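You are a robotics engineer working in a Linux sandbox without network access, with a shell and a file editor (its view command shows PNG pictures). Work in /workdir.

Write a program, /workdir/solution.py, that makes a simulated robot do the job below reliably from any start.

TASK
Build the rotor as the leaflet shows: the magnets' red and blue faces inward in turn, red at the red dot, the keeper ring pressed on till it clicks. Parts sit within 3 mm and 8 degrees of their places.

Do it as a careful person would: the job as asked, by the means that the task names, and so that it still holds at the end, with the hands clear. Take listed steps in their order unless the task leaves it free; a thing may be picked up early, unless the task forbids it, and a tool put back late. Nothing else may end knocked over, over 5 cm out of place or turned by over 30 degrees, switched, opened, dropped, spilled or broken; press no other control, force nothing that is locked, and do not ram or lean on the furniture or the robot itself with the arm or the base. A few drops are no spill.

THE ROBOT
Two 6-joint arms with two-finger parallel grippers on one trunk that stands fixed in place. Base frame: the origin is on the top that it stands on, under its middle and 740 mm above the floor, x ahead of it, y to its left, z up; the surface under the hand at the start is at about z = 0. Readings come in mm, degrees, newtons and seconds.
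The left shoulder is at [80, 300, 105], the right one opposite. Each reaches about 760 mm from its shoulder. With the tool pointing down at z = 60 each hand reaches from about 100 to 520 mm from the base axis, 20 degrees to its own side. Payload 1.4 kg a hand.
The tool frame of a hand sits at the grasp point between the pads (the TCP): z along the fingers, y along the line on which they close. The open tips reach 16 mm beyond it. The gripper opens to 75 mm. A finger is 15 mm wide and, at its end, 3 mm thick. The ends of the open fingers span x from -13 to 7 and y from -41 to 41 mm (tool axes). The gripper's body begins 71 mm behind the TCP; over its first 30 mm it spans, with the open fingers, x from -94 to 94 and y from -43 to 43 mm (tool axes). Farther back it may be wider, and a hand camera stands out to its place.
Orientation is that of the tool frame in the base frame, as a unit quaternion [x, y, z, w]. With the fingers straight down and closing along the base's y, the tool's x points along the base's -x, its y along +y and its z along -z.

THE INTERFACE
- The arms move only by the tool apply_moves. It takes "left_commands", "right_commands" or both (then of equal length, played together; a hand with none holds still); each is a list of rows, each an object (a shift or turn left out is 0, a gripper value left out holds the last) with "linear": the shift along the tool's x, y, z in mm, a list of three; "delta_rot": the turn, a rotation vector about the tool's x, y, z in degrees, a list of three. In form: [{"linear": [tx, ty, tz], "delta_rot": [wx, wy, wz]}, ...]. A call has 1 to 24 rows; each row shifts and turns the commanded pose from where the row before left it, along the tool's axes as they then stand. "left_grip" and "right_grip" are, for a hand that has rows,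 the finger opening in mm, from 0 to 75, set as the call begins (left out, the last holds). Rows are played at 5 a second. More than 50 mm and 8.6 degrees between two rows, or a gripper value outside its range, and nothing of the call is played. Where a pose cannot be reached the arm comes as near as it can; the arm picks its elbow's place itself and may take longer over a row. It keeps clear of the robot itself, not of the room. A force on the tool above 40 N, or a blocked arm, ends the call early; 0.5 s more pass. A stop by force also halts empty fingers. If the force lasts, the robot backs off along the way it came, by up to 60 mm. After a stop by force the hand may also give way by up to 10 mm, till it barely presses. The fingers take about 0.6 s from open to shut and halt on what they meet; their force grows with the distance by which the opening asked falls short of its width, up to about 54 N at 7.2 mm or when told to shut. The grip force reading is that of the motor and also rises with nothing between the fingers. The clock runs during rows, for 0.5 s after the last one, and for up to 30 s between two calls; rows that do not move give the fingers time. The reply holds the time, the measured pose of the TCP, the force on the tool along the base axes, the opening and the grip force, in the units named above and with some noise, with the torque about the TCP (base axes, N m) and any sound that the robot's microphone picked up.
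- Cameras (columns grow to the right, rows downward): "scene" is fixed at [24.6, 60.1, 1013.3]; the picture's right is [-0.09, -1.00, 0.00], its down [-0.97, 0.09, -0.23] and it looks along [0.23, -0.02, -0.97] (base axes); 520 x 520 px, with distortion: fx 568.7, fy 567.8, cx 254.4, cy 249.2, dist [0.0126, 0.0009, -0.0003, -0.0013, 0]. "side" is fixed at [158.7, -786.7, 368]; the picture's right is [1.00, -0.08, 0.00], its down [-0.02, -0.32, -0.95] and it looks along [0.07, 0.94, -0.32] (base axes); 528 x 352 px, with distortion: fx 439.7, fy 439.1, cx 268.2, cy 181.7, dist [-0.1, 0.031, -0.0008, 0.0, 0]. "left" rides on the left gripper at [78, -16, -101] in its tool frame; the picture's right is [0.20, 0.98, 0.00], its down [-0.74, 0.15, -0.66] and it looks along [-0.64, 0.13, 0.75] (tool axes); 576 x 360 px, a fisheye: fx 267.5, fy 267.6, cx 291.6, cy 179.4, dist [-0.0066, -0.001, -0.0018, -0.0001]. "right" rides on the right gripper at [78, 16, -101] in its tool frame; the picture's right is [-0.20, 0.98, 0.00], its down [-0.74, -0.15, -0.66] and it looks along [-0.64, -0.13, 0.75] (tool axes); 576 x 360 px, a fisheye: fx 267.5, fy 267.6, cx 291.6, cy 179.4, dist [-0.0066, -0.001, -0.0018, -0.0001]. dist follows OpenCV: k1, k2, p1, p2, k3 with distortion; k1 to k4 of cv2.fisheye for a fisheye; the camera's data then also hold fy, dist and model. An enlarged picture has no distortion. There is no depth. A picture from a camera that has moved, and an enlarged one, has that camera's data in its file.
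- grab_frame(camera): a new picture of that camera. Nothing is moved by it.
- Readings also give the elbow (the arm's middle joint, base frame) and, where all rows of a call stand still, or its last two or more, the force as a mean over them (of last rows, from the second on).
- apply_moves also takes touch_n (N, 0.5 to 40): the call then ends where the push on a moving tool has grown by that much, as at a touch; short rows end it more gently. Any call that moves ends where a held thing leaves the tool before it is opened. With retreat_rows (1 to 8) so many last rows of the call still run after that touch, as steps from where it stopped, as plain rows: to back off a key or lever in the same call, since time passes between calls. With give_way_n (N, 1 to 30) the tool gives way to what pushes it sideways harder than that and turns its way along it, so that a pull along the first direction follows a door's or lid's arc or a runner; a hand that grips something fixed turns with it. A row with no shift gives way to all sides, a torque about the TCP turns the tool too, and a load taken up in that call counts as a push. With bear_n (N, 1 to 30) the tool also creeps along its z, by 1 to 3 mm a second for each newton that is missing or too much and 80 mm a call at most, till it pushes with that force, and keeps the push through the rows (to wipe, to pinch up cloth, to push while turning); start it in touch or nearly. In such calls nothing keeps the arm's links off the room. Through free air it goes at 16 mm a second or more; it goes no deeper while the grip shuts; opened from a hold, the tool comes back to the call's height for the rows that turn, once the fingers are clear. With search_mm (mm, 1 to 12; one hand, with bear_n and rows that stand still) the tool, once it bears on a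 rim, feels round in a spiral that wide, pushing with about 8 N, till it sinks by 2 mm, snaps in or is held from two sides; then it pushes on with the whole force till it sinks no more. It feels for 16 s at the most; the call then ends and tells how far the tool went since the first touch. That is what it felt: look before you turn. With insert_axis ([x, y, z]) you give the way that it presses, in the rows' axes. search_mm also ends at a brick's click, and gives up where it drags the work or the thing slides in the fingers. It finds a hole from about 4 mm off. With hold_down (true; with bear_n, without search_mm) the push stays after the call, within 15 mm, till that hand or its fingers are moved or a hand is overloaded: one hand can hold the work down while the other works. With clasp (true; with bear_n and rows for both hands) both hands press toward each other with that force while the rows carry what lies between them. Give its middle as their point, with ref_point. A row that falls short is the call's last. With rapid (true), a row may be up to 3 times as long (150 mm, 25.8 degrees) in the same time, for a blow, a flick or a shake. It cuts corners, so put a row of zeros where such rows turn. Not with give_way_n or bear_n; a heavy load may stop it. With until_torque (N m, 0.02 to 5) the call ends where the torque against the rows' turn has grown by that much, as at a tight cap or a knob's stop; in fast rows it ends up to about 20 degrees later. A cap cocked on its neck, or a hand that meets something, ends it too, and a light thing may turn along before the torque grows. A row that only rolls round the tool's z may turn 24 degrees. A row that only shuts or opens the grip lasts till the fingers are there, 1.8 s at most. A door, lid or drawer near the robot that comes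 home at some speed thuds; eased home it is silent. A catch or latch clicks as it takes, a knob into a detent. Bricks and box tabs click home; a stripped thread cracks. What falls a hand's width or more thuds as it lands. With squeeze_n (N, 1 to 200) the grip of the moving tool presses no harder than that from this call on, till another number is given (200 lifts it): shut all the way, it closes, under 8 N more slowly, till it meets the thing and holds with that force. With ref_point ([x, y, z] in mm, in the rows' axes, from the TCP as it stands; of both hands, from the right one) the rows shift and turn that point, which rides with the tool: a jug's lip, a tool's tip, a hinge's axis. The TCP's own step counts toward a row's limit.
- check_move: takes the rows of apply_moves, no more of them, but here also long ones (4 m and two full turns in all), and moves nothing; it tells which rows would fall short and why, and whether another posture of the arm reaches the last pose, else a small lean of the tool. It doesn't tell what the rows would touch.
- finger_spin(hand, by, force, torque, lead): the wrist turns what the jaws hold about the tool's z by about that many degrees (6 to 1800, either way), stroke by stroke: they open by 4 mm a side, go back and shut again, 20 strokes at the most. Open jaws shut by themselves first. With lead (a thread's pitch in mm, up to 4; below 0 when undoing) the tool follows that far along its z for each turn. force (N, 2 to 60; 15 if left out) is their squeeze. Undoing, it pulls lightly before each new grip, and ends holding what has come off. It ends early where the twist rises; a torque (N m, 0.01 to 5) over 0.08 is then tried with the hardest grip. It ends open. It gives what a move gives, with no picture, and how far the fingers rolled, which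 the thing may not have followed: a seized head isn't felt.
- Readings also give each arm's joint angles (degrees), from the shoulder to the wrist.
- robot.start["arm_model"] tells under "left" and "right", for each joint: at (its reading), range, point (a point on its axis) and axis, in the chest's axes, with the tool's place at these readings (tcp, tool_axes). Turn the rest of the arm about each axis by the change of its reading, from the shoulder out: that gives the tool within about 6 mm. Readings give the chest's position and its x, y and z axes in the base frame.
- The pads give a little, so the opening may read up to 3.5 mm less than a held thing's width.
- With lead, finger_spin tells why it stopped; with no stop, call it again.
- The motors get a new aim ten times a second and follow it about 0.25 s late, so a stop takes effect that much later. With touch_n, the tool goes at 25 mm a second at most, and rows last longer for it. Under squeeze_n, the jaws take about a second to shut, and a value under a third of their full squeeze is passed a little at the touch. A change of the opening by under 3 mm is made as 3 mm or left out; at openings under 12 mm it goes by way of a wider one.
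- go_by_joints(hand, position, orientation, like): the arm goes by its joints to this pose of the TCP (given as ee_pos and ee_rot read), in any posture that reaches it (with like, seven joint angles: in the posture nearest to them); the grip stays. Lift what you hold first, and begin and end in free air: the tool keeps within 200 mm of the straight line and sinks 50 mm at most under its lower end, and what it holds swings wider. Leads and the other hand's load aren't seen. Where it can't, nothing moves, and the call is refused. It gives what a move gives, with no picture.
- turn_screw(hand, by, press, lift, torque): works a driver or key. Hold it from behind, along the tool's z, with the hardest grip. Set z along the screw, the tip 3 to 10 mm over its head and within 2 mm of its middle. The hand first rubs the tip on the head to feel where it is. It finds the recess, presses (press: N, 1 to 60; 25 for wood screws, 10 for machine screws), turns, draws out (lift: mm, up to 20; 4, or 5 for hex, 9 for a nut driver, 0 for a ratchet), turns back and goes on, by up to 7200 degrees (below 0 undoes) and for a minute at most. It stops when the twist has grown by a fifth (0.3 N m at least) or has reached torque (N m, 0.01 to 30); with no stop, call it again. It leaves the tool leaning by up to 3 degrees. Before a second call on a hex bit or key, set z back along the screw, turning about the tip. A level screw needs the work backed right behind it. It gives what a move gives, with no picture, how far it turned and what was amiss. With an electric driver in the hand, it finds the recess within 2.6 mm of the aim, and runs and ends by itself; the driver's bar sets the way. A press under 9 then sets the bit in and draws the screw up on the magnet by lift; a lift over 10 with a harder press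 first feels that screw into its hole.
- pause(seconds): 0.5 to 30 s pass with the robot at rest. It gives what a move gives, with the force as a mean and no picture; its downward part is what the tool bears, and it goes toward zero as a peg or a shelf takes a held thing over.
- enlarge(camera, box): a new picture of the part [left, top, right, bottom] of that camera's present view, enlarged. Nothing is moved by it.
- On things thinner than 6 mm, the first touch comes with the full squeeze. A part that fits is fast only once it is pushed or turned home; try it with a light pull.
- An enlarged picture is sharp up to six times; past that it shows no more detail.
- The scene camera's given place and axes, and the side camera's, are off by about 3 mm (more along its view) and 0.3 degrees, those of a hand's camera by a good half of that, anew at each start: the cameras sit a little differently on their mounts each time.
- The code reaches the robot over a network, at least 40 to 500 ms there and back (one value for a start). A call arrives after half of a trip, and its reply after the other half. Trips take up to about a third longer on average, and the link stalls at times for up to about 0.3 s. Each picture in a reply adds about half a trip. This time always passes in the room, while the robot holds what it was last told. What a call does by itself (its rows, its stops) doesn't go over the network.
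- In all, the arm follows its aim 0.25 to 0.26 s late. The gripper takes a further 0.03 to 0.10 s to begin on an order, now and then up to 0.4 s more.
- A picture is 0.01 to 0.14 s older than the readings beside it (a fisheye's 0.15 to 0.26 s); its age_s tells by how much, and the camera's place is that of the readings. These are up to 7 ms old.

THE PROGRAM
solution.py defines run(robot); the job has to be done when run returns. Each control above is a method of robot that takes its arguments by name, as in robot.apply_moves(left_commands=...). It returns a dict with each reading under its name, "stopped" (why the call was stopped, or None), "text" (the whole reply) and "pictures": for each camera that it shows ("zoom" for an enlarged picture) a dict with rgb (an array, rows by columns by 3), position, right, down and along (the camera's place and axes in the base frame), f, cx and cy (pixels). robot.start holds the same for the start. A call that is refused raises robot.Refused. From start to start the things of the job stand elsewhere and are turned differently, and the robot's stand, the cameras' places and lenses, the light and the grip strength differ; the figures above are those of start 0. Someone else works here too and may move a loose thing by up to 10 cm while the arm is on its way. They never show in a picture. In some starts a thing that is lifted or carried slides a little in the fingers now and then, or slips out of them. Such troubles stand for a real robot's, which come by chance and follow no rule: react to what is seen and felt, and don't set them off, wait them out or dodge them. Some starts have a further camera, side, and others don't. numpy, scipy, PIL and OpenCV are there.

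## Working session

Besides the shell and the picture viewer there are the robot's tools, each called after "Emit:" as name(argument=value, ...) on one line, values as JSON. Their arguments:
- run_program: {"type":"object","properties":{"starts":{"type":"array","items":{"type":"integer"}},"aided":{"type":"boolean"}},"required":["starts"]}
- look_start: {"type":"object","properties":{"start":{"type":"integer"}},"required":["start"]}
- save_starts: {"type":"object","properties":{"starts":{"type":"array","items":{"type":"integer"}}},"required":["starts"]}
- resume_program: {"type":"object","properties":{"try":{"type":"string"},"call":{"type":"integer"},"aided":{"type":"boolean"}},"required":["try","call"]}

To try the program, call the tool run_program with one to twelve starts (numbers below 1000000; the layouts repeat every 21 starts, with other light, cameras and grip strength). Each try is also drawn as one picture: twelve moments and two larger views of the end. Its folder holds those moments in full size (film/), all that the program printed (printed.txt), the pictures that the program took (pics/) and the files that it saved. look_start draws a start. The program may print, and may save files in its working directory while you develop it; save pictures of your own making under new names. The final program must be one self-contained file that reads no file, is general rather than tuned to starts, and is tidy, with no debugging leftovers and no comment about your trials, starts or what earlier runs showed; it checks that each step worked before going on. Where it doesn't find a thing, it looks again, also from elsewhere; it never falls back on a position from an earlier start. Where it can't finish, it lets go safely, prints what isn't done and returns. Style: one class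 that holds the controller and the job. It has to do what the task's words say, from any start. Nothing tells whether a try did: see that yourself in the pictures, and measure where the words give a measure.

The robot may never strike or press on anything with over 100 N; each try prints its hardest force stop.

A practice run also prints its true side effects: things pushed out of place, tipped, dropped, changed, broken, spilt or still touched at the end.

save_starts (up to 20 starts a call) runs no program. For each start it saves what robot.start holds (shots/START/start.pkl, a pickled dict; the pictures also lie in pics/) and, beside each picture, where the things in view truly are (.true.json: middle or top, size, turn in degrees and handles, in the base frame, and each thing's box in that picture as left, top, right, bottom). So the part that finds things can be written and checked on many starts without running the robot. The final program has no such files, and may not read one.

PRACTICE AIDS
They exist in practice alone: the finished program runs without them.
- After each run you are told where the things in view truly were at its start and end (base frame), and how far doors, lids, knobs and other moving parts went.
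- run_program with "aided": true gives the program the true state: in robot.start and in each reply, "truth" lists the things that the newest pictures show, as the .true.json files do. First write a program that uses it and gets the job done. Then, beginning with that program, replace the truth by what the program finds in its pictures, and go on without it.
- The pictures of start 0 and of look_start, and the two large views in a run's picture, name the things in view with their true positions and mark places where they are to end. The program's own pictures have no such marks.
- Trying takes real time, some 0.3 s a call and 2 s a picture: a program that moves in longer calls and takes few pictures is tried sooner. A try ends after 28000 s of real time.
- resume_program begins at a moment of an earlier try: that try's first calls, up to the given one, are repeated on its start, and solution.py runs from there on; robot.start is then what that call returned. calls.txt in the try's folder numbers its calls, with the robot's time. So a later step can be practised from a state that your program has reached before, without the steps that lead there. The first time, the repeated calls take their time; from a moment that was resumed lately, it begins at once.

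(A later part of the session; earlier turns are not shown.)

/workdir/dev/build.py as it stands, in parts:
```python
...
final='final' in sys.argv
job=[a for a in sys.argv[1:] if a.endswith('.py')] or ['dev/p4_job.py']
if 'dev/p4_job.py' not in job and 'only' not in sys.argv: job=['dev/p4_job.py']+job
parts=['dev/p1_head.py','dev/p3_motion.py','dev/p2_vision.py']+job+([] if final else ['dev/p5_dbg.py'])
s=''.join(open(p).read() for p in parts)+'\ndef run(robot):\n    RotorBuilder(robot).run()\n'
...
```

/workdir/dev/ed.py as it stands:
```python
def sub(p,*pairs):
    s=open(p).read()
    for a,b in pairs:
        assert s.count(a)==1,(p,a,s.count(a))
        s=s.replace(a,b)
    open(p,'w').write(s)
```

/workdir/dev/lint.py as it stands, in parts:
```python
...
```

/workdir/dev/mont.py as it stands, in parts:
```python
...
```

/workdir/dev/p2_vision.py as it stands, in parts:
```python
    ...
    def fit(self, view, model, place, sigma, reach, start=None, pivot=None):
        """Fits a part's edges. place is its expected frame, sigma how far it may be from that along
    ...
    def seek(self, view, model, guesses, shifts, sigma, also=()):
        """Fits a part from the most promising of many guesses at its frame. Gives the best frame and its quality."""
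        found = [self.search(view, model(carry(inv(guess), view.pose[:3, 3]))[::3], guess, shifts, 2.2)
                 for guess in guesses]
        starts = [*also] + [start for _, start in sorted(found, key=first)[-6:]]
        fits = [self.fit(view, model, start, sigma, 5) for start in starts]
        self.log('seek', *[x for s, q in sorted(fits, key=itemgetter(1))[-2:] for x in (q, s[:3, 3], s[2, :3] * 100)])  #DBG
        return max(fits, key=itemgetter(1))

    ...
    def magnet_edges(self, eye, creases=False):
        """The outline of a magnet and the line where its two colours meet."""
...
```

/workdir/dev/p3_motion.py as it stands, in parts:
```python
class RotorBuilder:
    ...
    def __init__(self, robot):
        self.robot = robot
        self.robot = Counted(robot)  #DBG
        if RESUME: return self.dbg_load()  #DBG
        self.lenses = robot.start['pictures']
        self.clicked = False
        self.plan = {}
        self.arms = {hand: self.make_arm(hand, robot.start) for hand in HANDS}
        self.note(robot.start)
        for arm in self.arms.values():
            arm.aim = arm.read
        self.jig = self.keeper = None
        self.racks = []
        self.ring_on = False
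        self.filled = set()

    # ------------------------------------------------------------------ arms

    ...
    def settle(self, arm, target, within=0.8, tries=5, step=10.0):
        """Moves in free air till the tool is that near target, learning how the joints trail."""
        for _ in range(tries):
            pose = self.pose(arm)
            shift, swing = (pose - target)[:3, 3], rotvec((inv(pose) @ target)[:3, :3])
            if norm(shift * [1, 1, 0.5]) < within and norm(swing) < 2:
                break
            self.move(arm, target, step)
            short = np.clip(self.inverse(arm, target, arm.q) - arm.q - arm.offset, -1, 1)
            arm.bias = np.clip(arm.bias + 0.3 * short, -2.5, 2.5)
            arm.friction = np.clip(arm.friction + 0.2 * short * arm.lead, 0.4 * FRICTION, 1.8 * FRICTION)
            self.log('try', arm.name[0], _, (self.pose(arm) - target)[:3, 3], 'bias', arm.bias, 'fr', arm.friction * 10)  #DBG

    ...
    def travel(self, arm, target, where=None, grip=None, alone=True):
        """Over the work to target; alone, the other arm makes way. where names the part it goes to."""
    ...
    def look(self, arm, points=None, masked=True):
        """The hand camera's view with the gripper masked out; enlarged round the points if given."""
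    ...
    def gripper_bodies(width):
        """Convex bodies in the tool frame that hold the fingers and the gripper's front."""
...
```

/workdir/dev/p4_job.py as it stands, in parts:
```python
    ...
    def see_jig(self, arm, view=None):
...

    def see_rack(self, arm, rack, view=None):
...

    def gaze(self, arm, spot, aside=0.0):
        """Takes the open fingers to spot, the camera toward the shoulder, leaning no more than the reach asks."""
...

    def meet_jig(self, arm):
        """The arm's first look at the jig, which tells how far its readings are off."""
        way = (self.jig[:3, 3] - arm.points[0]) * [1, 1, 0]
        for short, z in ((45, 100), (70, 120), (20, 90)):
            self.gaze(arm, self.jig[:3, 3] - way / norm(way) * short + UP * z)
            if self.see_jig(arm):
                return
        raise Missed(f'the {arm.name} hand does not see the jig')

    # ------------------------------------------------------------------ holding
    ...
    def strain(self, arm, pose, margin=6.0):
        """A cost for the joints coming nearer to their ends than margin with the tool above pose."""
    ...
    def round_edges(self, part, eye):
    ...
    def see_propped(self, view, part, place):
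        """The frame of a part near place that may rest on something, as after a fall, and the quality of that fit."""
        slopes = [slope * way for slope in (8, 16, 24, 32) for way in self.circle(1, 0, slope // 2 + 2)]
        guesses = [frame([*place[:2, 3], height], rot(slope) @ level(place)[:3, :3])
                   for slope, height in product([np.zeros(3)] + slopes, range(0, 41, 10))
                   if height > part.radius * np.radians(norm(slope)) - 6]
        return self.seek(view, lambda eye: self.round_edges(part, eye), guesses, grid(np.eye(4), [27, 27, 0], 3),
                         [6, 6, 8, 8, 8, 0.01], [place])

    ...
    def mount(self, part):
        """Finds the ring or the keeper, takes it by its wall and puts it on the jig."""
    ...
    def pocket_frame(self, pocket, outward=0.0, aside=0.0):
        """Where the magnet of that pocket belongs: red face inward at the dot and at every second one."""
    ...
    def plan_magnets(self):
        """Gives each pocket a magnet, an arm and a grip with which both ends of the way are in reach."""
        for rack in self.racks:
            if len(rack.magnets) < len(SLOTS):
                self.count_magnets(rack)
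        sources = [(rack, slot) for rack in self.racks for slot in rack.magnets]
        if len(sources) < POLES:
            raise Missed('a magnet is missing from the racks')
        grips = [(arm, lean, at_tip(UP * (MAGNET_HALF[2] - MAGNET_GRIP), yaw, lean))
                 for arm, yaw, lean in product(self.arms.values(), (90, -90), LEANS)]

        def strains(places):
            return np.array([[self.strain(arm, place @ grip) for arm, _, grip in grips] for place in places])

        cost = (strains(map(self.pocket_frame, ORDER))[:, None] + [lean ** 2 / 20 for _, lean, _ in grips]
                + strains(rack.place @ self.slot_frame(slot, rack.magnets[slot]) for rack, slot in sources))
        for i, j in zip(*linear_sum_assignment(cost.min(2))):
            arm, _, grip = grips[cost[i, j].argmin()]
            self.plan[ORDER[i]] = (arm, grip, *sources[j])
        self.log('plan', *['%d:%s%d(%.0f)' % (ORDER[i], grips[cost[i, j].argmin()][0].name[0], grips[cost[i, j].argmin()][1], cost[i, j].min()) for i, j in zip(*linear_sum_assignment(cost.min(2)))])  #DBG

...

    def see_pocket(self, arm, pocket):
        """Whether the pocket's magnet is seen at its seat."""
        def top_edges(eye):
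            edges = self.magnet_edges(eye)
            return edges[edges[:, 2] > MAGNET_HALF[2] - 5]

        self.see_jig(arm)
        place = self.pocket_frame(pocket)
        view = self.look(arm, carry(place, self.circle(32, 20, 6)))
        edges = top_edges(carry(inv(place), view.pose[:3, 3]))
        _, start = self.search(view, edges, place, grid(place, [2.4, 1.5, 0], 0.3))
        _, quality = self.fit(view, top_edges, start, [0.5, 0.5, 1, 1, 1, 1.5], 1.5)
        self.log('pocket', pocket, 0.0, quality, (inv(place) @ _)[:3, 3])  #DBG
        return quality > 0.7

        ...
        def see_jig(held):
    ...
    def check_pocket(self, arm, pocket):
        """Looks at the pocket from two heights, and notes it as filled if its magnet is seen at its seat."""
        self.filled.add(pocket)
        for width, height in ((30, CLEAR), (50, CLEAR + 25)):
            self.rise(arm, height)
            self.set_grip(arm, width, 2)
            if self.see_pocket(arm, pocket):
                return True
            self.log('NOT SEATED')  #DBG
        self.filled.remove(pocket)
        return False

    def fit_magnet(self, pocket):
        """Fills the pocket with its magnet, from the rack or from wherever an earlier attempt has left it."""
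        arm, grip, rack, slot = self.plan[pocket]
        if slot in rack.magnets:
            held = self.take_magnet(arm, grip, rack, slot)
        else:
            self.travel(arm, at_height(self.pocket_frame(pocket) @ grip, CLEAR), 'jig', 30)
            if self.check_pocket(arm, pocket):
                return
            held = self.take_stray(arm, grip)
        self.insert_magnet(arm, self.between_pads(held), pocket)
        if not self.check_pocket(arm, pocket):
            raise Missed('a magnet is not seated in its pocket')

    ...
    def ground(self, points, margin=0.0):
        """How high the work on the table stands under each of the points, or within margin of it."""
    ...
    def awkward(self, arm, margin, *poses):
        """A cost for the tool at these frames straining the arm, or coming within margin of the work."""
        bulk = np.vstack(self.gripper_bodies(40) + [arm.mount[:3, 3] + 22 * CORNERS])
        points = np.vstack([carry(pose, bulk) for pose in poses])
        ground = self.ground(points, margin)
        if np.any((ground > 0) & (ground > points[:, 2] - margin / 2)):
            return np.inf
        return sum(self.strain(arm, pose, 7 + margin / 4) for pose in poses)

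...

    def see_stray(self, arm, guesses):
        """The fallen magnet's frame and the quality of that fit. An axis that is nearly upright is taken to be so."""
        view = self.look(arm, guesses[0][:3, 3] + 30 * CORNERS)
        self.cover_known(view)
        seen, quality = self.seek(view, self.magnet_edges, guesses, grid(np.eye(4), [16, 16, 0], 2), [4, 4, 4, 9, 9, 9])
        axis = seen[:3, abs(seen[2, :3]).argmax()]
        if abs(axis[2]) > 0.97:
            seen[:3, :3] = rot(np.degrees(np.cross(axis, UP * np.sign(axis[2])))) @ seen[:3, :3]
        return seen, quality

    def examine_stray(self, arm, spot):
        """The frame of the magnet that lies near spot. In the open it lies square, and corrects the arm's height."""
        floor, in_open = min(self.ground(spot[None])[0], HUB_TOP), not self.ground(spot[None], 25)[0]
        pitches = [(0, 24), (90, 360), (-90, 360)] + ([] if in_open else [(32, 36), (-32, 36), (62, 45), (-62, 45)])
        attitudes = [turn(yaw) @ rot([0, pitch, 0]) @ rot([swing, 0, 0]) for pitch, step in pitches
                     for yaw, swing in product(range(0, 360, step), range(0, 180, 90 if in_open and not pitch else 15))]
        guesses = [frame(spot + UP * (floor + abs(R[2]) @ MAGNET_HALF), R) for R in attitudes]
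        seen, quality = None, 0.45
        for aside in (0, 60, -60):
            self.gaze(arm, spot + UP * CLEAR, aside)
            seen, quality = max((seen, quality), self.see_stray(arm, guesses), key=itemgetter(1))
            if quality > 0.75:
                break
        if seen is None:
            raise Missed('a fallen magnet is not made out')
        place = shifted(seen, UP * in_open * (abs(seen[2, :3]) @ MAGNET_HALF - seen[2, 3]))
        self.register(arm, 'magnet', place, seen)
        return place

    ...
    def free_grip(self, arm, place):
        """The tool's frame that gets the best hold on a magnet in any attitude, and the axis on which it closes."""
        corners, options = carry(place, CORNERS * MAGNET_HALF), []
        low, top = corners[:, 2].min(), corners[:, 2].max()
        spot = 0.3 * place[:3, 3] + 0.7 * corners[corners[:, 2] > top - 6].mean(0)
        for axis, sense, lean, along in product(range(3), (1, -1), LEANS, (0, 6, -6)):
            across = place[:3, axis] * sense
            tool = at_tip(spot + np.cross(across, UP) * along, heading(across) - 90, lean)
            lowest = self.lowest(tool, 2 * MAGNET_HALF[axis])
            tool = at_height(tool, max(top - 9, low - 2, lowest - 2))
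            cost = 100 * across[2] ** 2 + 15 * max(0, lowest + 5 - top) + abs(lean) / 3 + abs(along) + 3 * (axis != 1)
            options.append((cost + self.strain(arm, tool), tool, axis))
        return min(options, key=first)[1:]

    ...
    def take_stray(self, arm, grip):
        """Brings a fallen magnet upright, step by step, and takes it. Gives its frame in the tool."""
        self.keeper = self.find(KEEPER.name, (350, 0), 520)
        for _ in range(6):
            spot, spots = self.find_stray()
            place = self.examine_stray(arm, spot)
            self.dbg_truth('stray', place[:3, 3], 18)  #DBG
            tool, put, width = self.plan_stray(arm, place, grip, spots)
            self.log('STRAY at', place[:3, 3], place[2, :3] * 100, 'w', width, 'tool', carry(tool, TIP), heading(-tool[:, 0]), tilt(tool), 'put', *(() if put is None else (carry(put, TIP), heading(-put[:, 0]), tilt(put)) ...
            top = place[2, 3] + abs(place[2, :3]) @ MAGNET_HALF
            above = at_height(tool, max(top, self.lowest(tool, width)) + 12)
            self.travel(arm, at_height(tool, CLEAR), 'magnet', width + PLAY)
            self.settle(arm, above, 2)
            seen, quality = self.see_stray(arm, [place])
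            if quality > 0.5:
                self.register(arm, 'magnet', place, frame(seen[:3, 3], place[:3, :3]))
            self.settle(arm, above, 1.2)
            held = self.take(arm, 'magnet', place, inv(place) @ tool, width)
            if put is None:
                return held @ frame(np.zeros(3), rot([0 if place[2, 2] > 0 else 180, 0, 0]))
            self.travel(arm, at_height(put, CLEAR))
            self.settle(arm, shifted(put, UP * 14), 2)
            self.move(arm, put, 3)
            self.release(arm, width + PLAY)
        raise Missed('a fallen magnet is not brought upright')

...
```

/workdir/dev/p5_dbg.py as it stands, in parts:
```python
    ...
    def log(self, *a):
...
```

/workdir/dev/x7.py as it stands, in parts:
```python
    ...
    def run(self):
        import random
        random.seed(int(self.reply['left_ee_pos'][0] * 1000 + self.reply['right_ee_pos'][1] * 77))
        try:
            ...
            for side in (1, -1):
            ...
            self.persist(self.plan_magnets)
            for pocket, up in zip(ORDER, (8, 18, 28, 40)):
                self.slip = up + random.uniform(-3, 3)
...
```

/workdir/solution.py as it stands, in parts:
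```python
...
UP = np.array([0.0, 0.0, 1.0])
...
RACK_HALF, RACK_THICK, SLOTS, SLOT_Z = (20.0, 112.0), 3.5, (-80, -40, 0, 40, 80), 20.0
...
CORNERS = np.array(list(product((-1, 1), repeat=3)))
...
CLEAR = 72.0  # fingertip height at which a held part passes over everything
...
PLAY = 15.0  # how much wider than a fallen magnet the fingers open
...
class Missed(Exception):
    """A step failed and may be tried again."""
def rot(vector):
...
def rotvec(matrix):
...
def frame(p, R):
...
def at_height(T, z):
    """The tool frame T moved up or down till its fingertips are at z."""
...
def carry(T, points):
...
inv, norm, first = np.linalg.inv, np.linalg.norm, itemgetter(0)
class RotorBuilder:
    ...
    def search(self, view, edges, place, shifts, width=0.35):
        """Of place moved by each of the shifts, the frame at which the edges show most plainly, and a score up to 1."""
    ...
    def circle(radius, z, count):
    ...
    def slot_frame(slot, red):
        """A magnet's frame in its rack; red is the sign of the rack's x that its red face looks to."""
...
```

```bash
cd /workdir && python3 - <<'E'
import re,glob,numpy as np
m=[]
for f in glob.glob('runs/02[134678]_start*/log.txt'):
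    for l in open(f):
        r=re.search(r'\] try \w (\d) \[(.*?)\]',l)
        if r: m.append((float(r[2].split()[2]),int(r[1]),f.split('/')[1],l[1:11]))
m.sort(reverse=True)
print([x for x in m if x[1]==0][:6]); print([x for x in m if x[1]>0][:9])
exec(open('dev/ed.py').read())
sub('dev/p3_motion.py',
('''        for _ in range(tries):
            pose = self.pose(arm)
            shift, swing = (pose - target)[:3, 3], rotvec((inv(pose) @ target)[:3, :3])
            if norm(shift * [1, 1, 0.5]) < within and norm(swing) < 2:
                break
''','''        for count in range(tries):
            pose = self.pose(arm)
            shift, swing = (pose - target)[:3, 3], rotvec((inv(pose) @ target)[:3, :3])
            if norm(shift * [1, 1, 0.5]) < within and norm(swing) < 2:
                break
            if count and shift[2] > 10:
                raise Missed('the hand meets something on its way down')
'''),("arm.name[0], _, (self","arm.name[0], count, (self"))
sub('dev/p4_job.py',
('''    def see_pocket(self, arm, pocket):
        """Whether the pocket's magnet is seen at its seat."""
''','''    def see_magnet(self, arm, place):
        """Whether the top of a magnet is seen that stands at place, that way round."""
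'''),
('''        self.see_jig(arm)
        place = self.pocket_frame(pocket)
        view = self.look(arm, carry(place, self.circle(32, 20, 6)))
''','''        view = self.look(arm, carry(place, self.circle(32, 20, 6)))
'''),
("self.log('pocket', pocket, 0.0,","self.log('pocket', 0, 0.0,"),
('''            if self.see_pocket(arm, pocket):
''','''            self.see_jig(arm)
            if self.see_magnet(arm, self.pocket_frame(pocket)):
'''),
('''    def fit_magnet(self, pocket):
''','''    def check_slot(self, arm, grip, rack, slot):
        """Looks into the slot, and notes a magnet that has slipped back into it."""
        self.travel(arm, at_height(rack.place @ self.slot_frame(slot, 1) @ grip, CLEAR), rack.name, 30)
'''),
("""        self.travel(arm, at_height(rack.place @ self.slot_frame(slot, 1) @ grip, CLEAR), rack.name, 30)
        \"\"\"Fills""","""        self.travel(arm, at_height(rack.place @ self.slot_frame(slot, red) @ grip, CLEAR - 12), rack.name, 30)
        self.see_rack(arm, rack)
        if self.see_magnet(arm, rack.place @ self.slot_frame(slot, red)):
            rack.magnets[slot] = red

    def fit_magnet(self, pocket):
        \"\"\"Fills"""),
("def check_slot(self, arm, grip, rack, slot):","def check_slot(self, arm, grip, rack, slot, red):"),
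("Looks into the slot, and notes a magnet that has slipped back into it.","Looks at the slot, and notes its magnet if that has slipped back into it."),
('''        arm, grip, rack, slot = self.plan[pocket]
        if slot in rack.magnets:
''','''        arm, grip, rack, slot, red = self.plan[pocket]
        if slot not in rack.magnets:
            self.check_slot(arm, grip, rack, slot, red)
        if slot in rack.magnets:
'''),
("sources = [(rack, slot) for rack in self.racks for slot in rack.magnets]","sources = [(rack, slot, red) for rack in self.racks for slot, red in rack.magnets.items()]"),
("self.slot_frame(slot, rack.magnets[slot]) for rack, slot in sources))","self.slot_frame(slot, red) for rack, slot, red in sources))"),
("        bulk = np.vstack(self.gripper_bodies(40) + [arm.mount[:3, 3] + 22 * CORNERS])\n",
 "        rear = list(product((-94, -70), np.linspace(-43, 43, 5), (-71, -101)))\n        bulk = np.vstack(self.gripper_bodies(40) + [rear, arm.mount[:3, 3] + 22 * CORNERS])\n"),
("coming within margin of the work.","coming within margin of the work."))
E
sed -i 's/arm, grip, rack, slot = self.plan/arm, grip, rack, slot, _ = self.plan/' dev/x6.py; python3 dev/build.py final && python3 dev/lint.py; awk 'length>120{print FNR": "$0}' solution.py; sed -n '/def check_pocket/,/a fallen magnet$/p' solution.py; python3 dev/build.py dev/x7.py
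```

```text
[(19.9, 0, '026_start7', '  197 p37]'), (5.4, 0, '027_start12', '  743 p124'), (4.9, 0, '023_start39', '  353 p94]'), (4.4, 0, '027_start12', ' 1075 p159'), (4.1, 0, '027_start0', '  418 p68]'), (4.1, 0, '026_start7', '  820 p146')]
[(19.4, 1, '026_start7', '  198 p37]'), (18.6, 2, '026_start7', '  200 p37]'), (17.2, 3, '026_start7', '  201 p37]'), (16.4, 4, '026_start7', '  202 p37]'), (5.1, 1, '027_start12', '  744 p124'), (4.7, 4, '027_start12', '  748 p124'), (4.7, 2, '024_start48', '  164 p42]'), (4.2, 1, '023_start33', '  494 p133'), (4.1, 2, '027_start12', '  746 p124')]
[]
    def check_pocket(self, arm, pocket):
        """Looks at the pocket from two heights, and notes it as filled if its magnet is seen at its seat."""
        self.filled.add(pocket)
        for width, height in ((30, CLEAR), (50, CLEAR + 25)):
            self.rise(arm, height)
            self.set_grip(arm, width, 2)
            self.see_jig(arm)
            if self.see_magnet(arm, self.pocket_frame(pocket)):
                return True
        self.filled.remove(pocket)
        return False

    def check_slot(self, arm, grip, rack, slot, red):
        """Looks at the slot, and notes its magnet if that has slipped back into it."""
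        self.travel(arm, at_height(rack.place @ self.slot_frame(slot, red) @ grip, CLEAR - 12), rack.name, 30)
        self.see_rack(arm, rack)
        if self.see_magnet(arm, rack.place @ self.slot_frame(slot, red)):
            rack.magnets[slot] = red

    def fit_magnet(self, pocket):
        """Fills the pocket with its magnet, from the rack or from wherever an earlier attempt has left it."""
        arm, grip, rack, slot, red = self.plan[pocket]
        if slot not in rack.magnets:
            self.check_slot(arm, grip, rack, slot, red)
        if slot in rack.magnets:
            held = self.take_magnet(arm, grip, rack, slot)
        else:
            self.travel(arm, at_height(self.pocket_frame(pocket) @ grip, CLEAR), 'jig', 30)
            if self.check_pocket(arm, pocket):
                return
            held = self.take_stray(arm, grip)
        self.insert_magnet(arm, self.between_pads(held), pocket)
        if not self.check_pocket(arm, pocket):
            raise Missed('a magnet is not seated in its pocket')

    # ------------------------------------------------------------------ a fallen magnet
```

Emit:
run_program(starts=[3,8,14], aided=true)

```text
start 3: the program ran to its end; ended at 448 s after 305 calls; force stops 0; side effects: none; picture: runs/031_start3/film.png
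truly, at the start (base frame, mm): steel rotor ring middle [393.0, 279.0, 15.0], turned 171.0 degrees; rotor magnet middle [235.0, 385.0, 20.0], turned -90.0 degrees; rotor magnet middle [235.0, 345.0, 20.0], turned -90.0 degrees; rotor magnet middle [235.0, 305.0, 20.0], turned 90.0 degrees; rotor magnet middle [235.0, 265.0, 20.0], turned -90.0 degrees; rotor magnet middle [235.0, 225.0, 20.0], turned 90.0 degrees; rotor magnet middle [235.0, -65.0, 20.0], turned 90.0 degrees; rotor magnet middle [235.0, -105.0, 20.0], turned 90.0 degrees; rotor magnet middle [235.0, -145.0, 20.0], turned -90.0 degrees; rotor magnet middle [235.0, -185.0, 20.0], turned 90.0 degrees; rotor magnet middle [235.0, -225.0, 20.0], turned -90.0 degrees; keeper ring middle [384.0, -113.0, 6.0], turned 59.0 degrees; leaflet middle [641.0, -6.0, 133.0], turned -81.0 degrees
truly, at the end (base frame, mm): steel rotor ring middle [319.0, 80.0, 25.0], turned 132.0 degrees; rotor magnet middle [235.0, 385.0, 20.0], turned -90.0 degrees; rotor magnet middle [235.0, 345.0, 20.0], turned -90.0 degrees; rotor magnet middle [281.0, 108.0, 25.0], turned 54.0 degrees; rotor magnet middle [334.0, 125.0, 25.0], turned -17.0 degrees; rotor magnet middle [367.0, 80.0, 25.0], turned -90.0 degrees; rotor magnet middle [235.0, -65.0, 20.0], turned 90.0 degrees; rotor magnet middle [235.0, -105.0, 20.0], turned 90.0 degrees; rotor magnet middle [235.0, -145.0, 20.0], turned -90.0 degrees; rotor magnet middle [235.0, -185.0, 20.0], turned 90.0 degrees; rotor magnet middle [282.0, 52.0, 25.0], turned 126.0 degrees; keeper ring middle [384.0, -113.0, 6.0], turned 59.0 degrees; long axle middle [235.0, -915.0, 101.0], turned -90.0 degrees
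Fitted.

start 8: the program ran to its end; ended at 475 s after 322 calls; force stops 0; side effects: none; picture: runs/031_start8/film.png
truly, at the start (base frame, mm): steel rotor ring middle [388.0, 207.0, 15.0], turned 104.0 degrees; rotor magnet middle [235.0, 285.0, 20.0], turned -90.0 degrees; rotor magnet middle [235.0, 245.0, 20.0], turned -90.0 degrees; rotor magnet middle [235.0, 205.0, 20.0], turned 90.0 degrees; rotor magnet middle [235.0, 165.0, 20.0], turned -90.0 degrees; rotor magnet middle [235.0, 125.0, 20.0], turned 90.0 degrees; rotor magnet middle [235.0, -165.0, 20.0], turned 90.0 degrees; rotor magnet middle [235.0, -205.0, 20.0], turned 90.0 degrees; rotor magnet middle [235.0, -245.0, 20.0], turned -90.0 degrees; rotor magnet middle [235.0, -285.0, 20.0], turned 90.0 degrees; rotor magnet middle [235.0, -325.0, 20.0], turned -90.0 degrees; keeper ring middle [356.0, -275.0, 6.0], turned 137.0 degrees; leaflet middle [577.0, -160.0, 133.0], turned -91.0 degrees
truly, at the end (base frame, mm): steel rotor ring middle [320.0, -20.0, 25.0], turned 76.0 degrees; rotor magnet middle [235.0, 285.0, 20.0], turned -90.0 degrees; rotor magnet middle [235.0, 245.0, 20.0], turned -90.0 degrees; rotor magnet middle [235.0, 205.0, 20.0], turned 90.0 degrees; rotor magnet middle [334.0, 25.0, 25.0], turned -18.0 degrees; rotor magnet middle [284.0, 8.0, 31.0], turned 63.0 degrees; rotor magnet middle [235.0, -165.0, 20.0], turned 90.0 degrees; rotor magnet middle [235.0, -205.0, 20.0], turned 90.0 degrees; rotor magnet middle [235.0, -245.0, 20.0], turned -90.0 degrees; rotor magnet middle [235.0, -285.0, 20.0], turned 90.0 degrees; rotor magnet middle [367.0, -20.0, 25.0], turned -90.0 degrees; keeper ring middle [356.0, -275.0, 6.0], turned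 137.0 degrees
Not done: the fingers did not close on the part {0, 2}

start 14: the program ran to its end; ended at 401 s after 281 calls; force stops 0; side effects: none; picture: runs/031_start14/film.png
truly, at the start (base frame, mm): steel rotor ring middle [379.0, 267.0, 15.0], turned -133.0 degrees; rotor magnet middle [235.0, 335.0, 20.0], turned -90.0 degrees; rotor magnet middle [235.0, 295.0, 20.0], turned -90.0 degrees; rotor magnet middle [235.0, 255.0, 20.0], turned 90.0 degrees; rotor magnet middle [235.0, 215.0, 20.0], turned -90.0 degrees; rotor magnet middle [235.0, 175.0, 20.0], turned 90.0 degrees; rotor magnet middle [235.0, -115.0, 20.0], turned 90.0 degrees; rotor magnet middle [235.0, -155.0, 20.0], turned 90.0 degrees; rotor magnet middle [235.0, -195.0, 20.0], turned -90.0 degrees; rotor magnet middle [235.0, -235.0, 20.0], turned 90.0 degrees; rotor magnet middle [235.0, -275.0, 20.0], turned -90.0 degrees; keeper ring middle [387.0, -170.0, 6.0], turned -154.0 degrees; leaflet middle [628.0, -91.0, 133.0], turned -87.0 degrees
truly, at the end (base frame, mm): steel rotor ring middle [320.0, 30.0, 25.0], turned -170.0 degrees; rotor magnet middle [235.0, 335.0, 20.0], turned -90.0 degrees; rotor magnet middle [235.0, 295.0, 20.0], turned -90.0 degrees; rotor magnet middle [210.0, 254.0, 6.0], turned 85.0 degrees; rotor magnet middle [235.0, 215.0, 20.0], turned -90.0 degrees; rotor magnet middle [367.0, 30.0, 25.0], turned -90.0 degrees; rotor magnet middle [235.0, -115.0, 20.0], turned 90.0 degrees; rotor magnet middle [235.0, -155.0, 20.0], turned 90.0 degrees; rotor magnet middle [235.0, -195.0, 20.0], turned -90.0 degrees; rotor magnet middle [335.0, 75.0, 25.0], turned -18.0 degrees; rotor magnet middle [235.0, -275.0, 20.0],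 turned -90.0 degrees; keeper ring middle [387.0, -170.0, 6.0], turned -154.0 degrees
Not done: the hand meets something on its way down {0, 2}
```

```bash
cd /workdir && python3 dev/st.py 031; for s in 3 8 14; do grep -A12 "DROP" runs/031_start$s/log.txt | grep -E "DROP|pocket" | sed 's/  */ /g' | cut -c1-70 | tr '\n' ';'; echo; done
```

```text
031_start14 | 
 DROP | DONE | 
 DROP | DONE | 
 DROP | p59[207,253,6][10,0,0] w24 | reach | MISS:the hand meets something on  | p69[207,252,6][10,0,0] w24 | reach | MISS:the hand meets something on  | p79[207,253,6][10,0,0] w24 | reach | MISS:the hand meets something on  | p89[207,252,6][10,0,0] w24 | reach | MISS:the hand meets something on  | p99[208,253,6][9,0,-3] w24 | reach | MISS:the hand meets something on 
031_start3 | 
 DROP | DONE | 
 DROP | DONE | 
 DROP | DONE | 
 DROP | p75[234,-217,38][0,0,-10] w24 | MISS:the fingers did not close on | p88[234,-213,32][0,10,0] w30 | MISS:the fingers did not close on | DONE
031_start8 | 
 DROP | DONE | 
 DROP | DONE | 
 DROP | p61[230,138,32][0,0,10] w5 FINAL | MISS:the fingers did not close on | MISS:a magnet is not seated in it | p89[299,23,44][1,3,10] w5 | MISS:the fingers did not close on | p102[299,23,44][1,3,10] w5 | MISS:the fingers did not close on | p115[299,23,44][1,3,10] w5 | MISS:the fingers did not close on
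[ 76 p18] DROP 10.25;[ 84 p20] pocket 0 0.00 0.97 [-0.5 0.3 -0.2];[ 143 p35] DROP 19.71;[ 150 p37] pocket 0 0.00 0.97 [-0.7 -0.7 -0.3];[ 197 p48] DROP 28.66;[ 204 p50] pocket 0 0.00 0.97 [-0.6 0.4 0.1];[ 263 p63] DROP 42.44;[ 270 p65] pocket 0 0.00 0.44 [1.6 1.5 0.1];
[ 94 p19] DROP 10.91;[ 101 p21] pocket 0 0.00 1.00 [-0.6 0.1 -0.3];[ 163 p36] DROP 19.20;[ 170 p38] pocket 0 0.00 0.97 [-0.5 0.6 -0.2];[ 215 p49] DROP 30.84;[ 222 p51] pocket 0 0.00 0.44 [ 0.7 -0.6 0. ];
[ 79 p19] DROP 7.16;[ 86 p21] pocket 0 0.00 0.97 [-0.7 -0.3 -0. ];[ 145 p36] DROP 20.06;[ 152 p38] pocket 0 0.00 1.00 [ 0.5 0.1 -0.3];[ 209 p49] DROP 27.08;[ 216 p51] pocket 0 0.00 0.24 [1.6 1.6 0.2];
```

```bash
cd /workdir && grep -m1 -A5 "p59\] STRAY" runs/031_start14/log.txt | sed 's/  */ /g' | cut -c1-400 | grep -v try; grep -h "TRUTH stray" runs/031_start{3,8}/log.txt | sed 's/  */ /g' | cut -c1-100 | head -4; grep -E "^\[ *[0-9]+ p(4|5|6)\] (jig|rack)" runs/031_start8/log.txt | cut -c1-70; f() { ls runs/031_start$1/fit_0$2_*.jpg | tail -1; }; python3 dev/mont.py dev/m.png 3 0.5 $(f 3 65) $(f 8 51) $(f 8 89)
```

```text
[ 236 p59] STRAY at [206.8 252.8 5.9] [100. 0. -0.1] w 24.00 tool [206.8 252.8 2.8] -5.31 14.00 put [325.3 288.8 -0.7] -90.00 14.00
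[ 241 p59] mv l 6 tip [207.5 252.3 76.3] tilt [ -1.6 -14.7] yaw -5.5 w 38.90 F [0.2, -0.2, 1.2] 
[ 243 p59] mv l 7 tip [207.7 251.4 53.2] tilt [ -1.5 -14.2] yaw -5.3 w 38.90 F [0.0, 0.4, 2.7] !!left hand out of reach, approached as far as the arm can: row 3 (row 3: the arm would meet the robot's body; short by 4.0 mm and 0.0 degrees)
[ 243 p59] MISSED the hand meets something on its way down
[ 243 p59] STATE missed 172
[ 310 p75] TRUTH stray rotor m [234.0, -227.0, 22.0] yaw -89.00 tilt 13 [5.0, 40.0]
[ 368 p88] TRUTH stray rotor m [234.0, -227.0, 22.0] yaw -89.00 tilt 13 [5.0, 40.0]
[ 255 p61] TRUTH stray rotor m [235.0, 126.0, 22.0] yaw 89.00 tilt 65 [5.0, 39.0]
[    3 p4] rack 0.95 [231.8 211.4   0. ] 0.12 {-80: 1, -40: -1, 0: 1, 
[    3 p6] rack 0.98 [ 232.8 -239.6    0. ] 0.13 {-80: -1, -40: 1, 0: ls: cannot access 'runs/031_start8/fit_089_*.jpg': No such file or directory
```

View /workdir/dev/m.png

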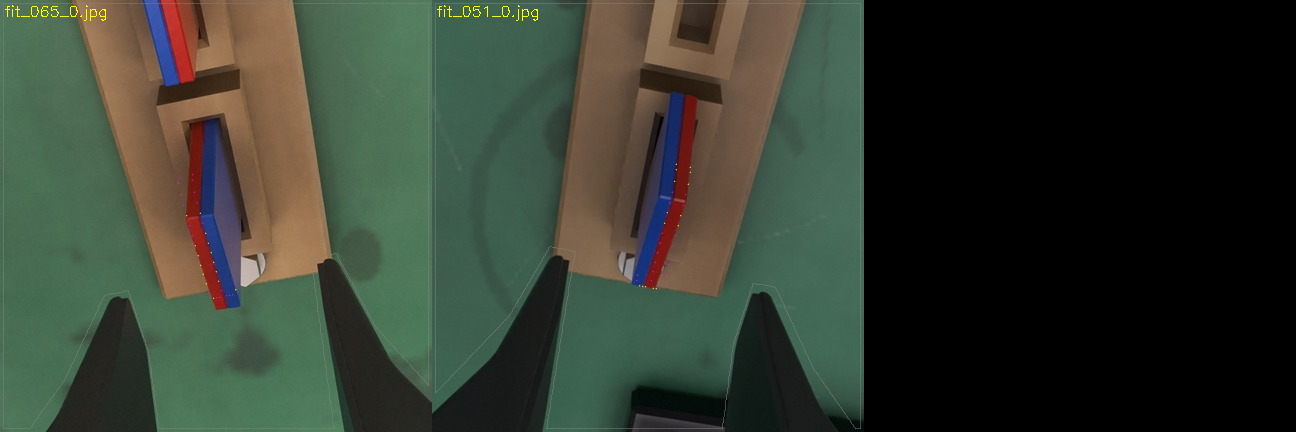

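```bash
cd /workdir && cp -r dev dev_bak031 && python3 - <<'E'
exec(open('dev/ed.py').read())
sub('dev/p2_vision.py',
('''        found = [self.search(view, model(carry(inv(guess), view.pose[:3, 3]))[::3], guess, shifts, 2.2)
                 for guess in guesses]
        starts = [*also] + [start for _, start in sorted(found, key=first)[-6:]]
        fits = [self.fit(view, model, start, sigma, 5) for start in starts]
''','''        found = [(*self.search(view, model(carry(inv(guess), view.pose[:3, 3]), guess)[::3], guess, shifts, 2.2), guess)
                 for guess in guesses]
        starts = [(0, guess, guess) for guess in also] + sorted(found, key=first)[-6:]
        fits = [self.fit(view, lambda eye: model(eye, guess), start, sigma, 5) for _, start, guess in starts]
'''))
sub('dev/p4_job.py',
("self.seek(view, lambda eye: self.round_edges(part, eye), guesses,","self.seek(view, lambda eye, _: self.round_edges(part, eye), guesses,"),
('''    def see_stray(self, arm, guesses):
''','''    def stray_edges(self, eye, place):
        """The edges of a fallen magnet, less those that are hidden if it sticks in a slot."""
        edges = self.magnet_edges(eye)
        if self.ground(place[None, :3, 3])[0] != SLOT_Z or abs(place[2, 0]) > 0.3 or place[2, 3] < SLOT_Z - 5:
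            return edges
        return edges[carry(place, edges[:, :3])[:, 2] > SLOT_Z]

    def see_stray(self, arm, guesses):
'''),
("self.seek(view, self.magnet_edges, guesses,","self.seek(view, self.stray_edges, guesses,"),
('''        seen, quality = None, 0.45
        for aside in (0, 60, -60):
            self.gaze(arm, spot + UP * CLEAR, aside)
''','''        slots = [(rack, rack.place @ self.slot_frame(slot, red))
                 for rack, slot, red in product(self.racks, SLOTS, (1, -1)) if slot not in rack.magnets]
        slots = [(rack, place) for rack, place in slots if norm((place[:3, 3] - spot)[:2]) < 25]
        guesses += [place @ frame(UP * lift, rot([swing, 0, 0]))
                    for (_, place), lift, swing in product(slots, (0, 4, 9), range(0, 180, 10))]
        seen, quality = None, 0.45
        for aside in (0, 60, -60):
            self.gaze(arm, spot + UP * CLEAR, aside)
            if slots:
                self.see_rack(arm, slots[0][0])
'''),
('''            options.append((cost + self.strain(arm, tool), tool, axis))
''','''            repeats = sum(tool[:3, 0] @ fumble[:3, 0] > 0.7 for fumble in self.fumbles)
            options.append((cost + self.strain(arm, tool) + 40 * repeats, tool, axis))
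'''),
('''            self.travel(arm, at_height(tool, CLEAR), 'magnet', width + PLAY)
''','''            self.fumbles.append(tool)
            self.travel(arm, at_height(tool, CLEAR), 'magnet', width + PLAY)
'''),
('''            if put is None:
                return held @''','''            self.fumbles.clear()
            if put is None:
                return held @'''))
sub('dev/p3_motion.py',("        self.filled = set()\n","        self.filled = set()\n        self.fumbles = []  # grips that have not got hold of a fallen magnet\n"))
E
sed -i 's/(8, 18, 28, 40)/(28, 30, 42, 34)/' dev/x7.py; python3 dev/build.py final && python3 dev/lint.py; awk 'length>120{print FNR": "$0}' solution.py; python3 dev/build.py dev/x7.py
```

```text
[]
```

Emit:
run_program(starts=[3,8,14], aided=true)

```text
start 3: the program ran to its end; ended at 310 s after 216 calls; force stops 0; side effects: none; picture: runs/032_start3/film.png
truly, at the start (base frame, mm): steel rotor ring middle [393.0, 279.0, 15.0], turned 171.0 degrees; rotor magnet middle [235.0, 385.0, 20.0], turned -90.0 degrees; rotor magnet middle [235.0, 345.0, 20.0], turned -90.0 degrees; rotor magnet middle [235.0, 305.0, 20.0], turned 90.0 degrees; rotor magnet middle [235.0, 265.0, 20.0], turned -90.0 degrees; rotor magnet middle [235.0, 225.0, 20.0], turned 90.0 degrees; rotor magnet middle [235.0, -65.0, 20.0], turned 90.0 degrees; rotor magnet middle [235.0, -105.0, 20.0], turned 90.0 degrees; rotor magnet middle [235.0, -145.0, 20.0], turned -90.0 degrees; rotor magnet middle [235.0, -185.0, 20.0], turned 90.0 degrees; rotor magnet middle [235.0, -225.0, 20.0], turned -90.0 degrees; keeper ring middle [384.0, -113.0, 6.0], turned 59.0 degrees; leaflet middle [641.0, -6.0, 133.0], turned -81.0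 degrees
truly, at the end (base frame, mm): steel rotor ring middle [320.0, 80.0, 25.0], turned 132.0 degrees; rotor magnet middle [235.0, 385.0, 20.0], turned -90.0 degrees; rotor magnet middle [235.0, 345.0, 20.0], turned -90.0 degrees; rotor magnet middle [282.0, 108.0, 25.0], turned 54.0 degrees; rotor magnet middle [335.0, 126.0, 25.0], turned -18.0 degrees; rotor magnet middle [368.0, 80.0, 25.0], turned -90.0 degrees; rotor magnet middle [235.0, -65.0, 20.0], turned 90.0 degrees; rotor magnet middle [235.0, -105.0, 20.0], turned 90.0 degrees; rotor magnet middle [235.0, -145.0, 20.0], turned -90.0 degrees; rotor magnet middle [235.0, -185.0, 20.0], turned 90.0 degrees; rotor magnet middle [282.0, 52.0, 25.0], turned 127.0 degrees; keeper ring middle [384.0, -113.0, 6.0], turned 59.0 degrees; long axle middle [235.0, -915.0, 101.0], turned -90.0 degrees
Fitted.

start 8: the program ran to its end; ended at 576 s after 370 calls; force stops 0; side effects: none; picture: runs/032_start8/film.png
truly, at the start (base frame, mm): steel rotor ring middle [388.0, 207.0, 15.0], turned 104.0 degrees; rotor magnet middle [235.0, 285.0, 20.0], turned -90.0 degrees; rotor magnet middle [235.0, 245.0, 20.0], turned -90.0 degrees; rotor magnet middle [235.0, 205.0, 20.0], turned 90.0 degrees; rotor magnet middle [235.0, 165.0, 20.0], turned -90.0 degrees; rotor magnet middle [235.0, 125.0, 20.0], turned 90.0 degrees; rotor magnet middle [235.0, -165.0, 20.0], turned 90.0 degrees; rotor magnet middle [235.0, -205.0, 20.0], turned 90.0 degrees; rotor magnet middle [235.0, -245.0, 20.0], turned -90.0 degrees; rotor magnet middle [235.0, -285.0, 20.0], turned 90.0 degrees; rotor magnet middle [235.0, -325.0, 20.0], turned -90.0 degrees; keeper ring middle [356.0, -275.0,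 6.0], turned 137.0 degrees; leaflet middle [577.0, -160.0, 133.0], turned -91.0 degrees
truly, at the end (base frame, mm): steel rotor ring middle [320.0, -20.0, 25.0], turned 76.0 degrees; rotor magnet middle [235.0, 285.0, 20.0], turned -90.0 degrees; rotor magnet middle [235.0, 245.0, 20.0], turned -90.0 degrees; rotor magnet middle [281.0, -48.0, 25.0], turned -54.0 degrees; rotor magnet middle [334.0, 25.0, 25.0], turned -18.0 degrees; rotor magnet middle [282.0, 8.0, 25.0], turned -126.0 degrees; rotor magnet middle [235.0, -165.0, 20.0], turned 90.0 degrees; rotor magnet middle [235.0, -205.0, 20.0], turned 90.0 degrees; rotor magnet middle [235.0, -245.0, 20.0], turned -90.0 degrees; rotor magnet middle [235.0, -285.0, 20.0], turned 90.0 degrees; rotor magnet middle [367.0, -20.0, 25.0], turned -90.0 degrees; keeper ring middle [356.0, -275.0, 6.0], turned 137.0 degrees
Fitted.

start 14: the program ran to its end; ended at 548 s after 360 calls; force stops 0; side effects: none; picture: runs/032_start14/film.png
truly, at the start (base frame, mm): steel rotor ring middle [379.0, 267.0, 15.0], turned -133.0 degrees; rotor magnet middle [235.0, 335.0, 20.0], turned -90.0 degrees; rotor magnet middle [235.0, 295.0, 20.0], turned -90.0 degrees; rotor magnet middle [235.0, 255.0, 20.0], turned 90.0 degrees; rotor magnet middle [235.0, 215.0, 20.0], turned -90.0 degrees; rotor magnet middle [235.0, 175.0, 20.0], turned 90.0 degrees; rotor magnet middle [235.0, -115.0, 20.0], turned 90.0 degrees; rotor magnet middle [235.0, -155.0, 20.0], turned 90.0 degrees; rotor magnet middle [235.0, -195.0, 20.0], turned -90.0 degrees; rotor magnet middle [235.0, -235.0, 20.0], turned 90.0 degrees; rotor magnet middle [235.0, -275.0, 20.0], turned -90.0 degrees; keeper ring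 middle [387.0, -170.0, 6.0], turned -154.0 degrees; leaflet middle [628.0, -91.0, 133.0], turned -87.0 degrees
truly, at the end (base frame, mm): 
Fitted.
```

```bash
cd /workdir && python3 dev/st.py 032; grep -h "TRUTH stray" runs/032_start*/log.txt | sed 's/  */ /g' | grep "\[23[0-9]" | cut -c1-100 | head; cp final_029.py solution.py
```

```text
032_start14 | 
 DROP | DONE | 
 DROP | DONE | 
 DROP | p60[213,258,11][8,0,6] w24 | reach | MISS:the hand meets something on  | p71[213,258,11][8,0,6] w30 | p75[328,294,15][0,0,10] w5 FINAL | DONE | 
 DROP | p98[234,-120,22][0,4,9] w5 | p102[304,-282,2][10,0,0] w24 | p106[326,-322,2][10,0,0] w24 stand | p110[365,-284,15][0,0,10] w5 FINAL | DONE
032_start3 | 
 DROP | DONE | 
 DROP | DONE | 
 DROP | DONE | 
 DROP | DONE
032_start8 | 
 DROP | DONE | 
 DROP | DONE | 
 DROP | p63[233,133,21][0,9,-5] w5 | p67[305,246,2][-10,0,0] w24 stand | p71[396,259,15][0,0,10] w5 FINAL | DONE | 
 DROP | p96[234,214,23][-1,4,-9] w5 | p100[301,279,2][-10,0,0] w24 | p104[324,291,2][-10,0,0] w24 stand | p108[402,289,15][0,0,10] w5 FINAL | DONE
[ 238 p63] TRUTH stray rotor m [235.0, 126.0, 22.0] yaw 89.00 tilt 63 [5.0, 40.0]
[ 408 p96] TRUTH stray rotor m [237.0, 208.0, 24.0] yaw 93.00 tilt 28 [5.0, 43.0]
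```

```bash
cd /workdir && cat dev/build.py && ls dev && ls | head -80
```

```text
import sys,re
final='final' in sys.argv
job=[a for a in sys.argv[1:] if a.endswith('.py')] or ['dev/p4_job.py']
if 'dev/p4_job.py' not in job and 'only' not in sys.argv: job=['dev/p4_job.py']+job
parts=['dev/p1_head.py','dev/p3_motion.py','dev/p2_vision.py']+job+([] if final else ['dev/p5_dbg.py'])
s=''.join(open(p).read() for p in parts)+'\ndef run(robot):\n    RotorBuilder(robot).run()\n'
for a in sys.argv[1:]:
    if a.endswith('.pkl'):
        import base64,zlib
        s=s.replace('RESUME = None','RESUME = %r'%base64.b64encode(zlib.compress(open(a,'rb').read())))
if final: s=''.join(l for l in s.splitlines(True) if '#DBG' not in l)
open('solution.py','w').write(s); compile(s,'solution.py','exec')
an1.py
base.py
build.py
cam.py
ed.py
lg.sh
lint.py
m.png
m2.png
mont.py
off.py
old_p4.py
p1_head.py
p2_vision.py
p3_motion.py
p4_job.py
p5_dbg.py
plot.py
st.py
sum.py
t1.py
t2.py
t_col.py
t_conv.py
t_drop.py
t_fing.py
t_fing2.py
t_held.py
t_lean.py
t_mag.py
t_plan.py
t_rack.py
t_reach.py
t_scene.py
t_search.py
t_settle.py
vis.py
x1.py
x2.py
x3.py
x4.py
x5.py
x6.py
x7.py
dev
dev_bak017
dev_bak019
dev_bak021
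dev_bak023
dev_bak024
dev_bak025
dev_bak027
dev_bak031
final_022.py
final_024.py
final_029.py
pics
runs
shots
solution.py
start0
```

```bash
cd /workdir && sed -i "s|+'\\\\ndef run(robot)|+'\\\\n\\\\ndef run(robot)|" dev/build.py && grep -n "def run" dev/build.py && python3 dev/build.py final && python3 dev/lint.py; awk 'length>120' solution.py; wc solution.py; tail -12 solution.py | cat -A | cut -c1-140
```

```text
6:s=''.join(open(p).read() for p in parts)+'\n\ndef run(robot):\n    RotorBuilder(robot).run()\n'
[]
 1382  8988 72783 solution.py
            self.persist(self.plan_magnets)$
            for pocket in ORDER:$
                self.persist(self.fit_magnet, pocket)$
            self.persist(self.fit_keeper)$
            print('The rotor is built.')$
        except Missed as reason:$
            print(f'Not done, with {len(self.filled)} of {POLES} magnets seated and the keeper not fast: {reason}.')$
        self.park(*self.arms.values())$
$
$
def run(robot):$
    RotorBuilder(robot).run()$
```

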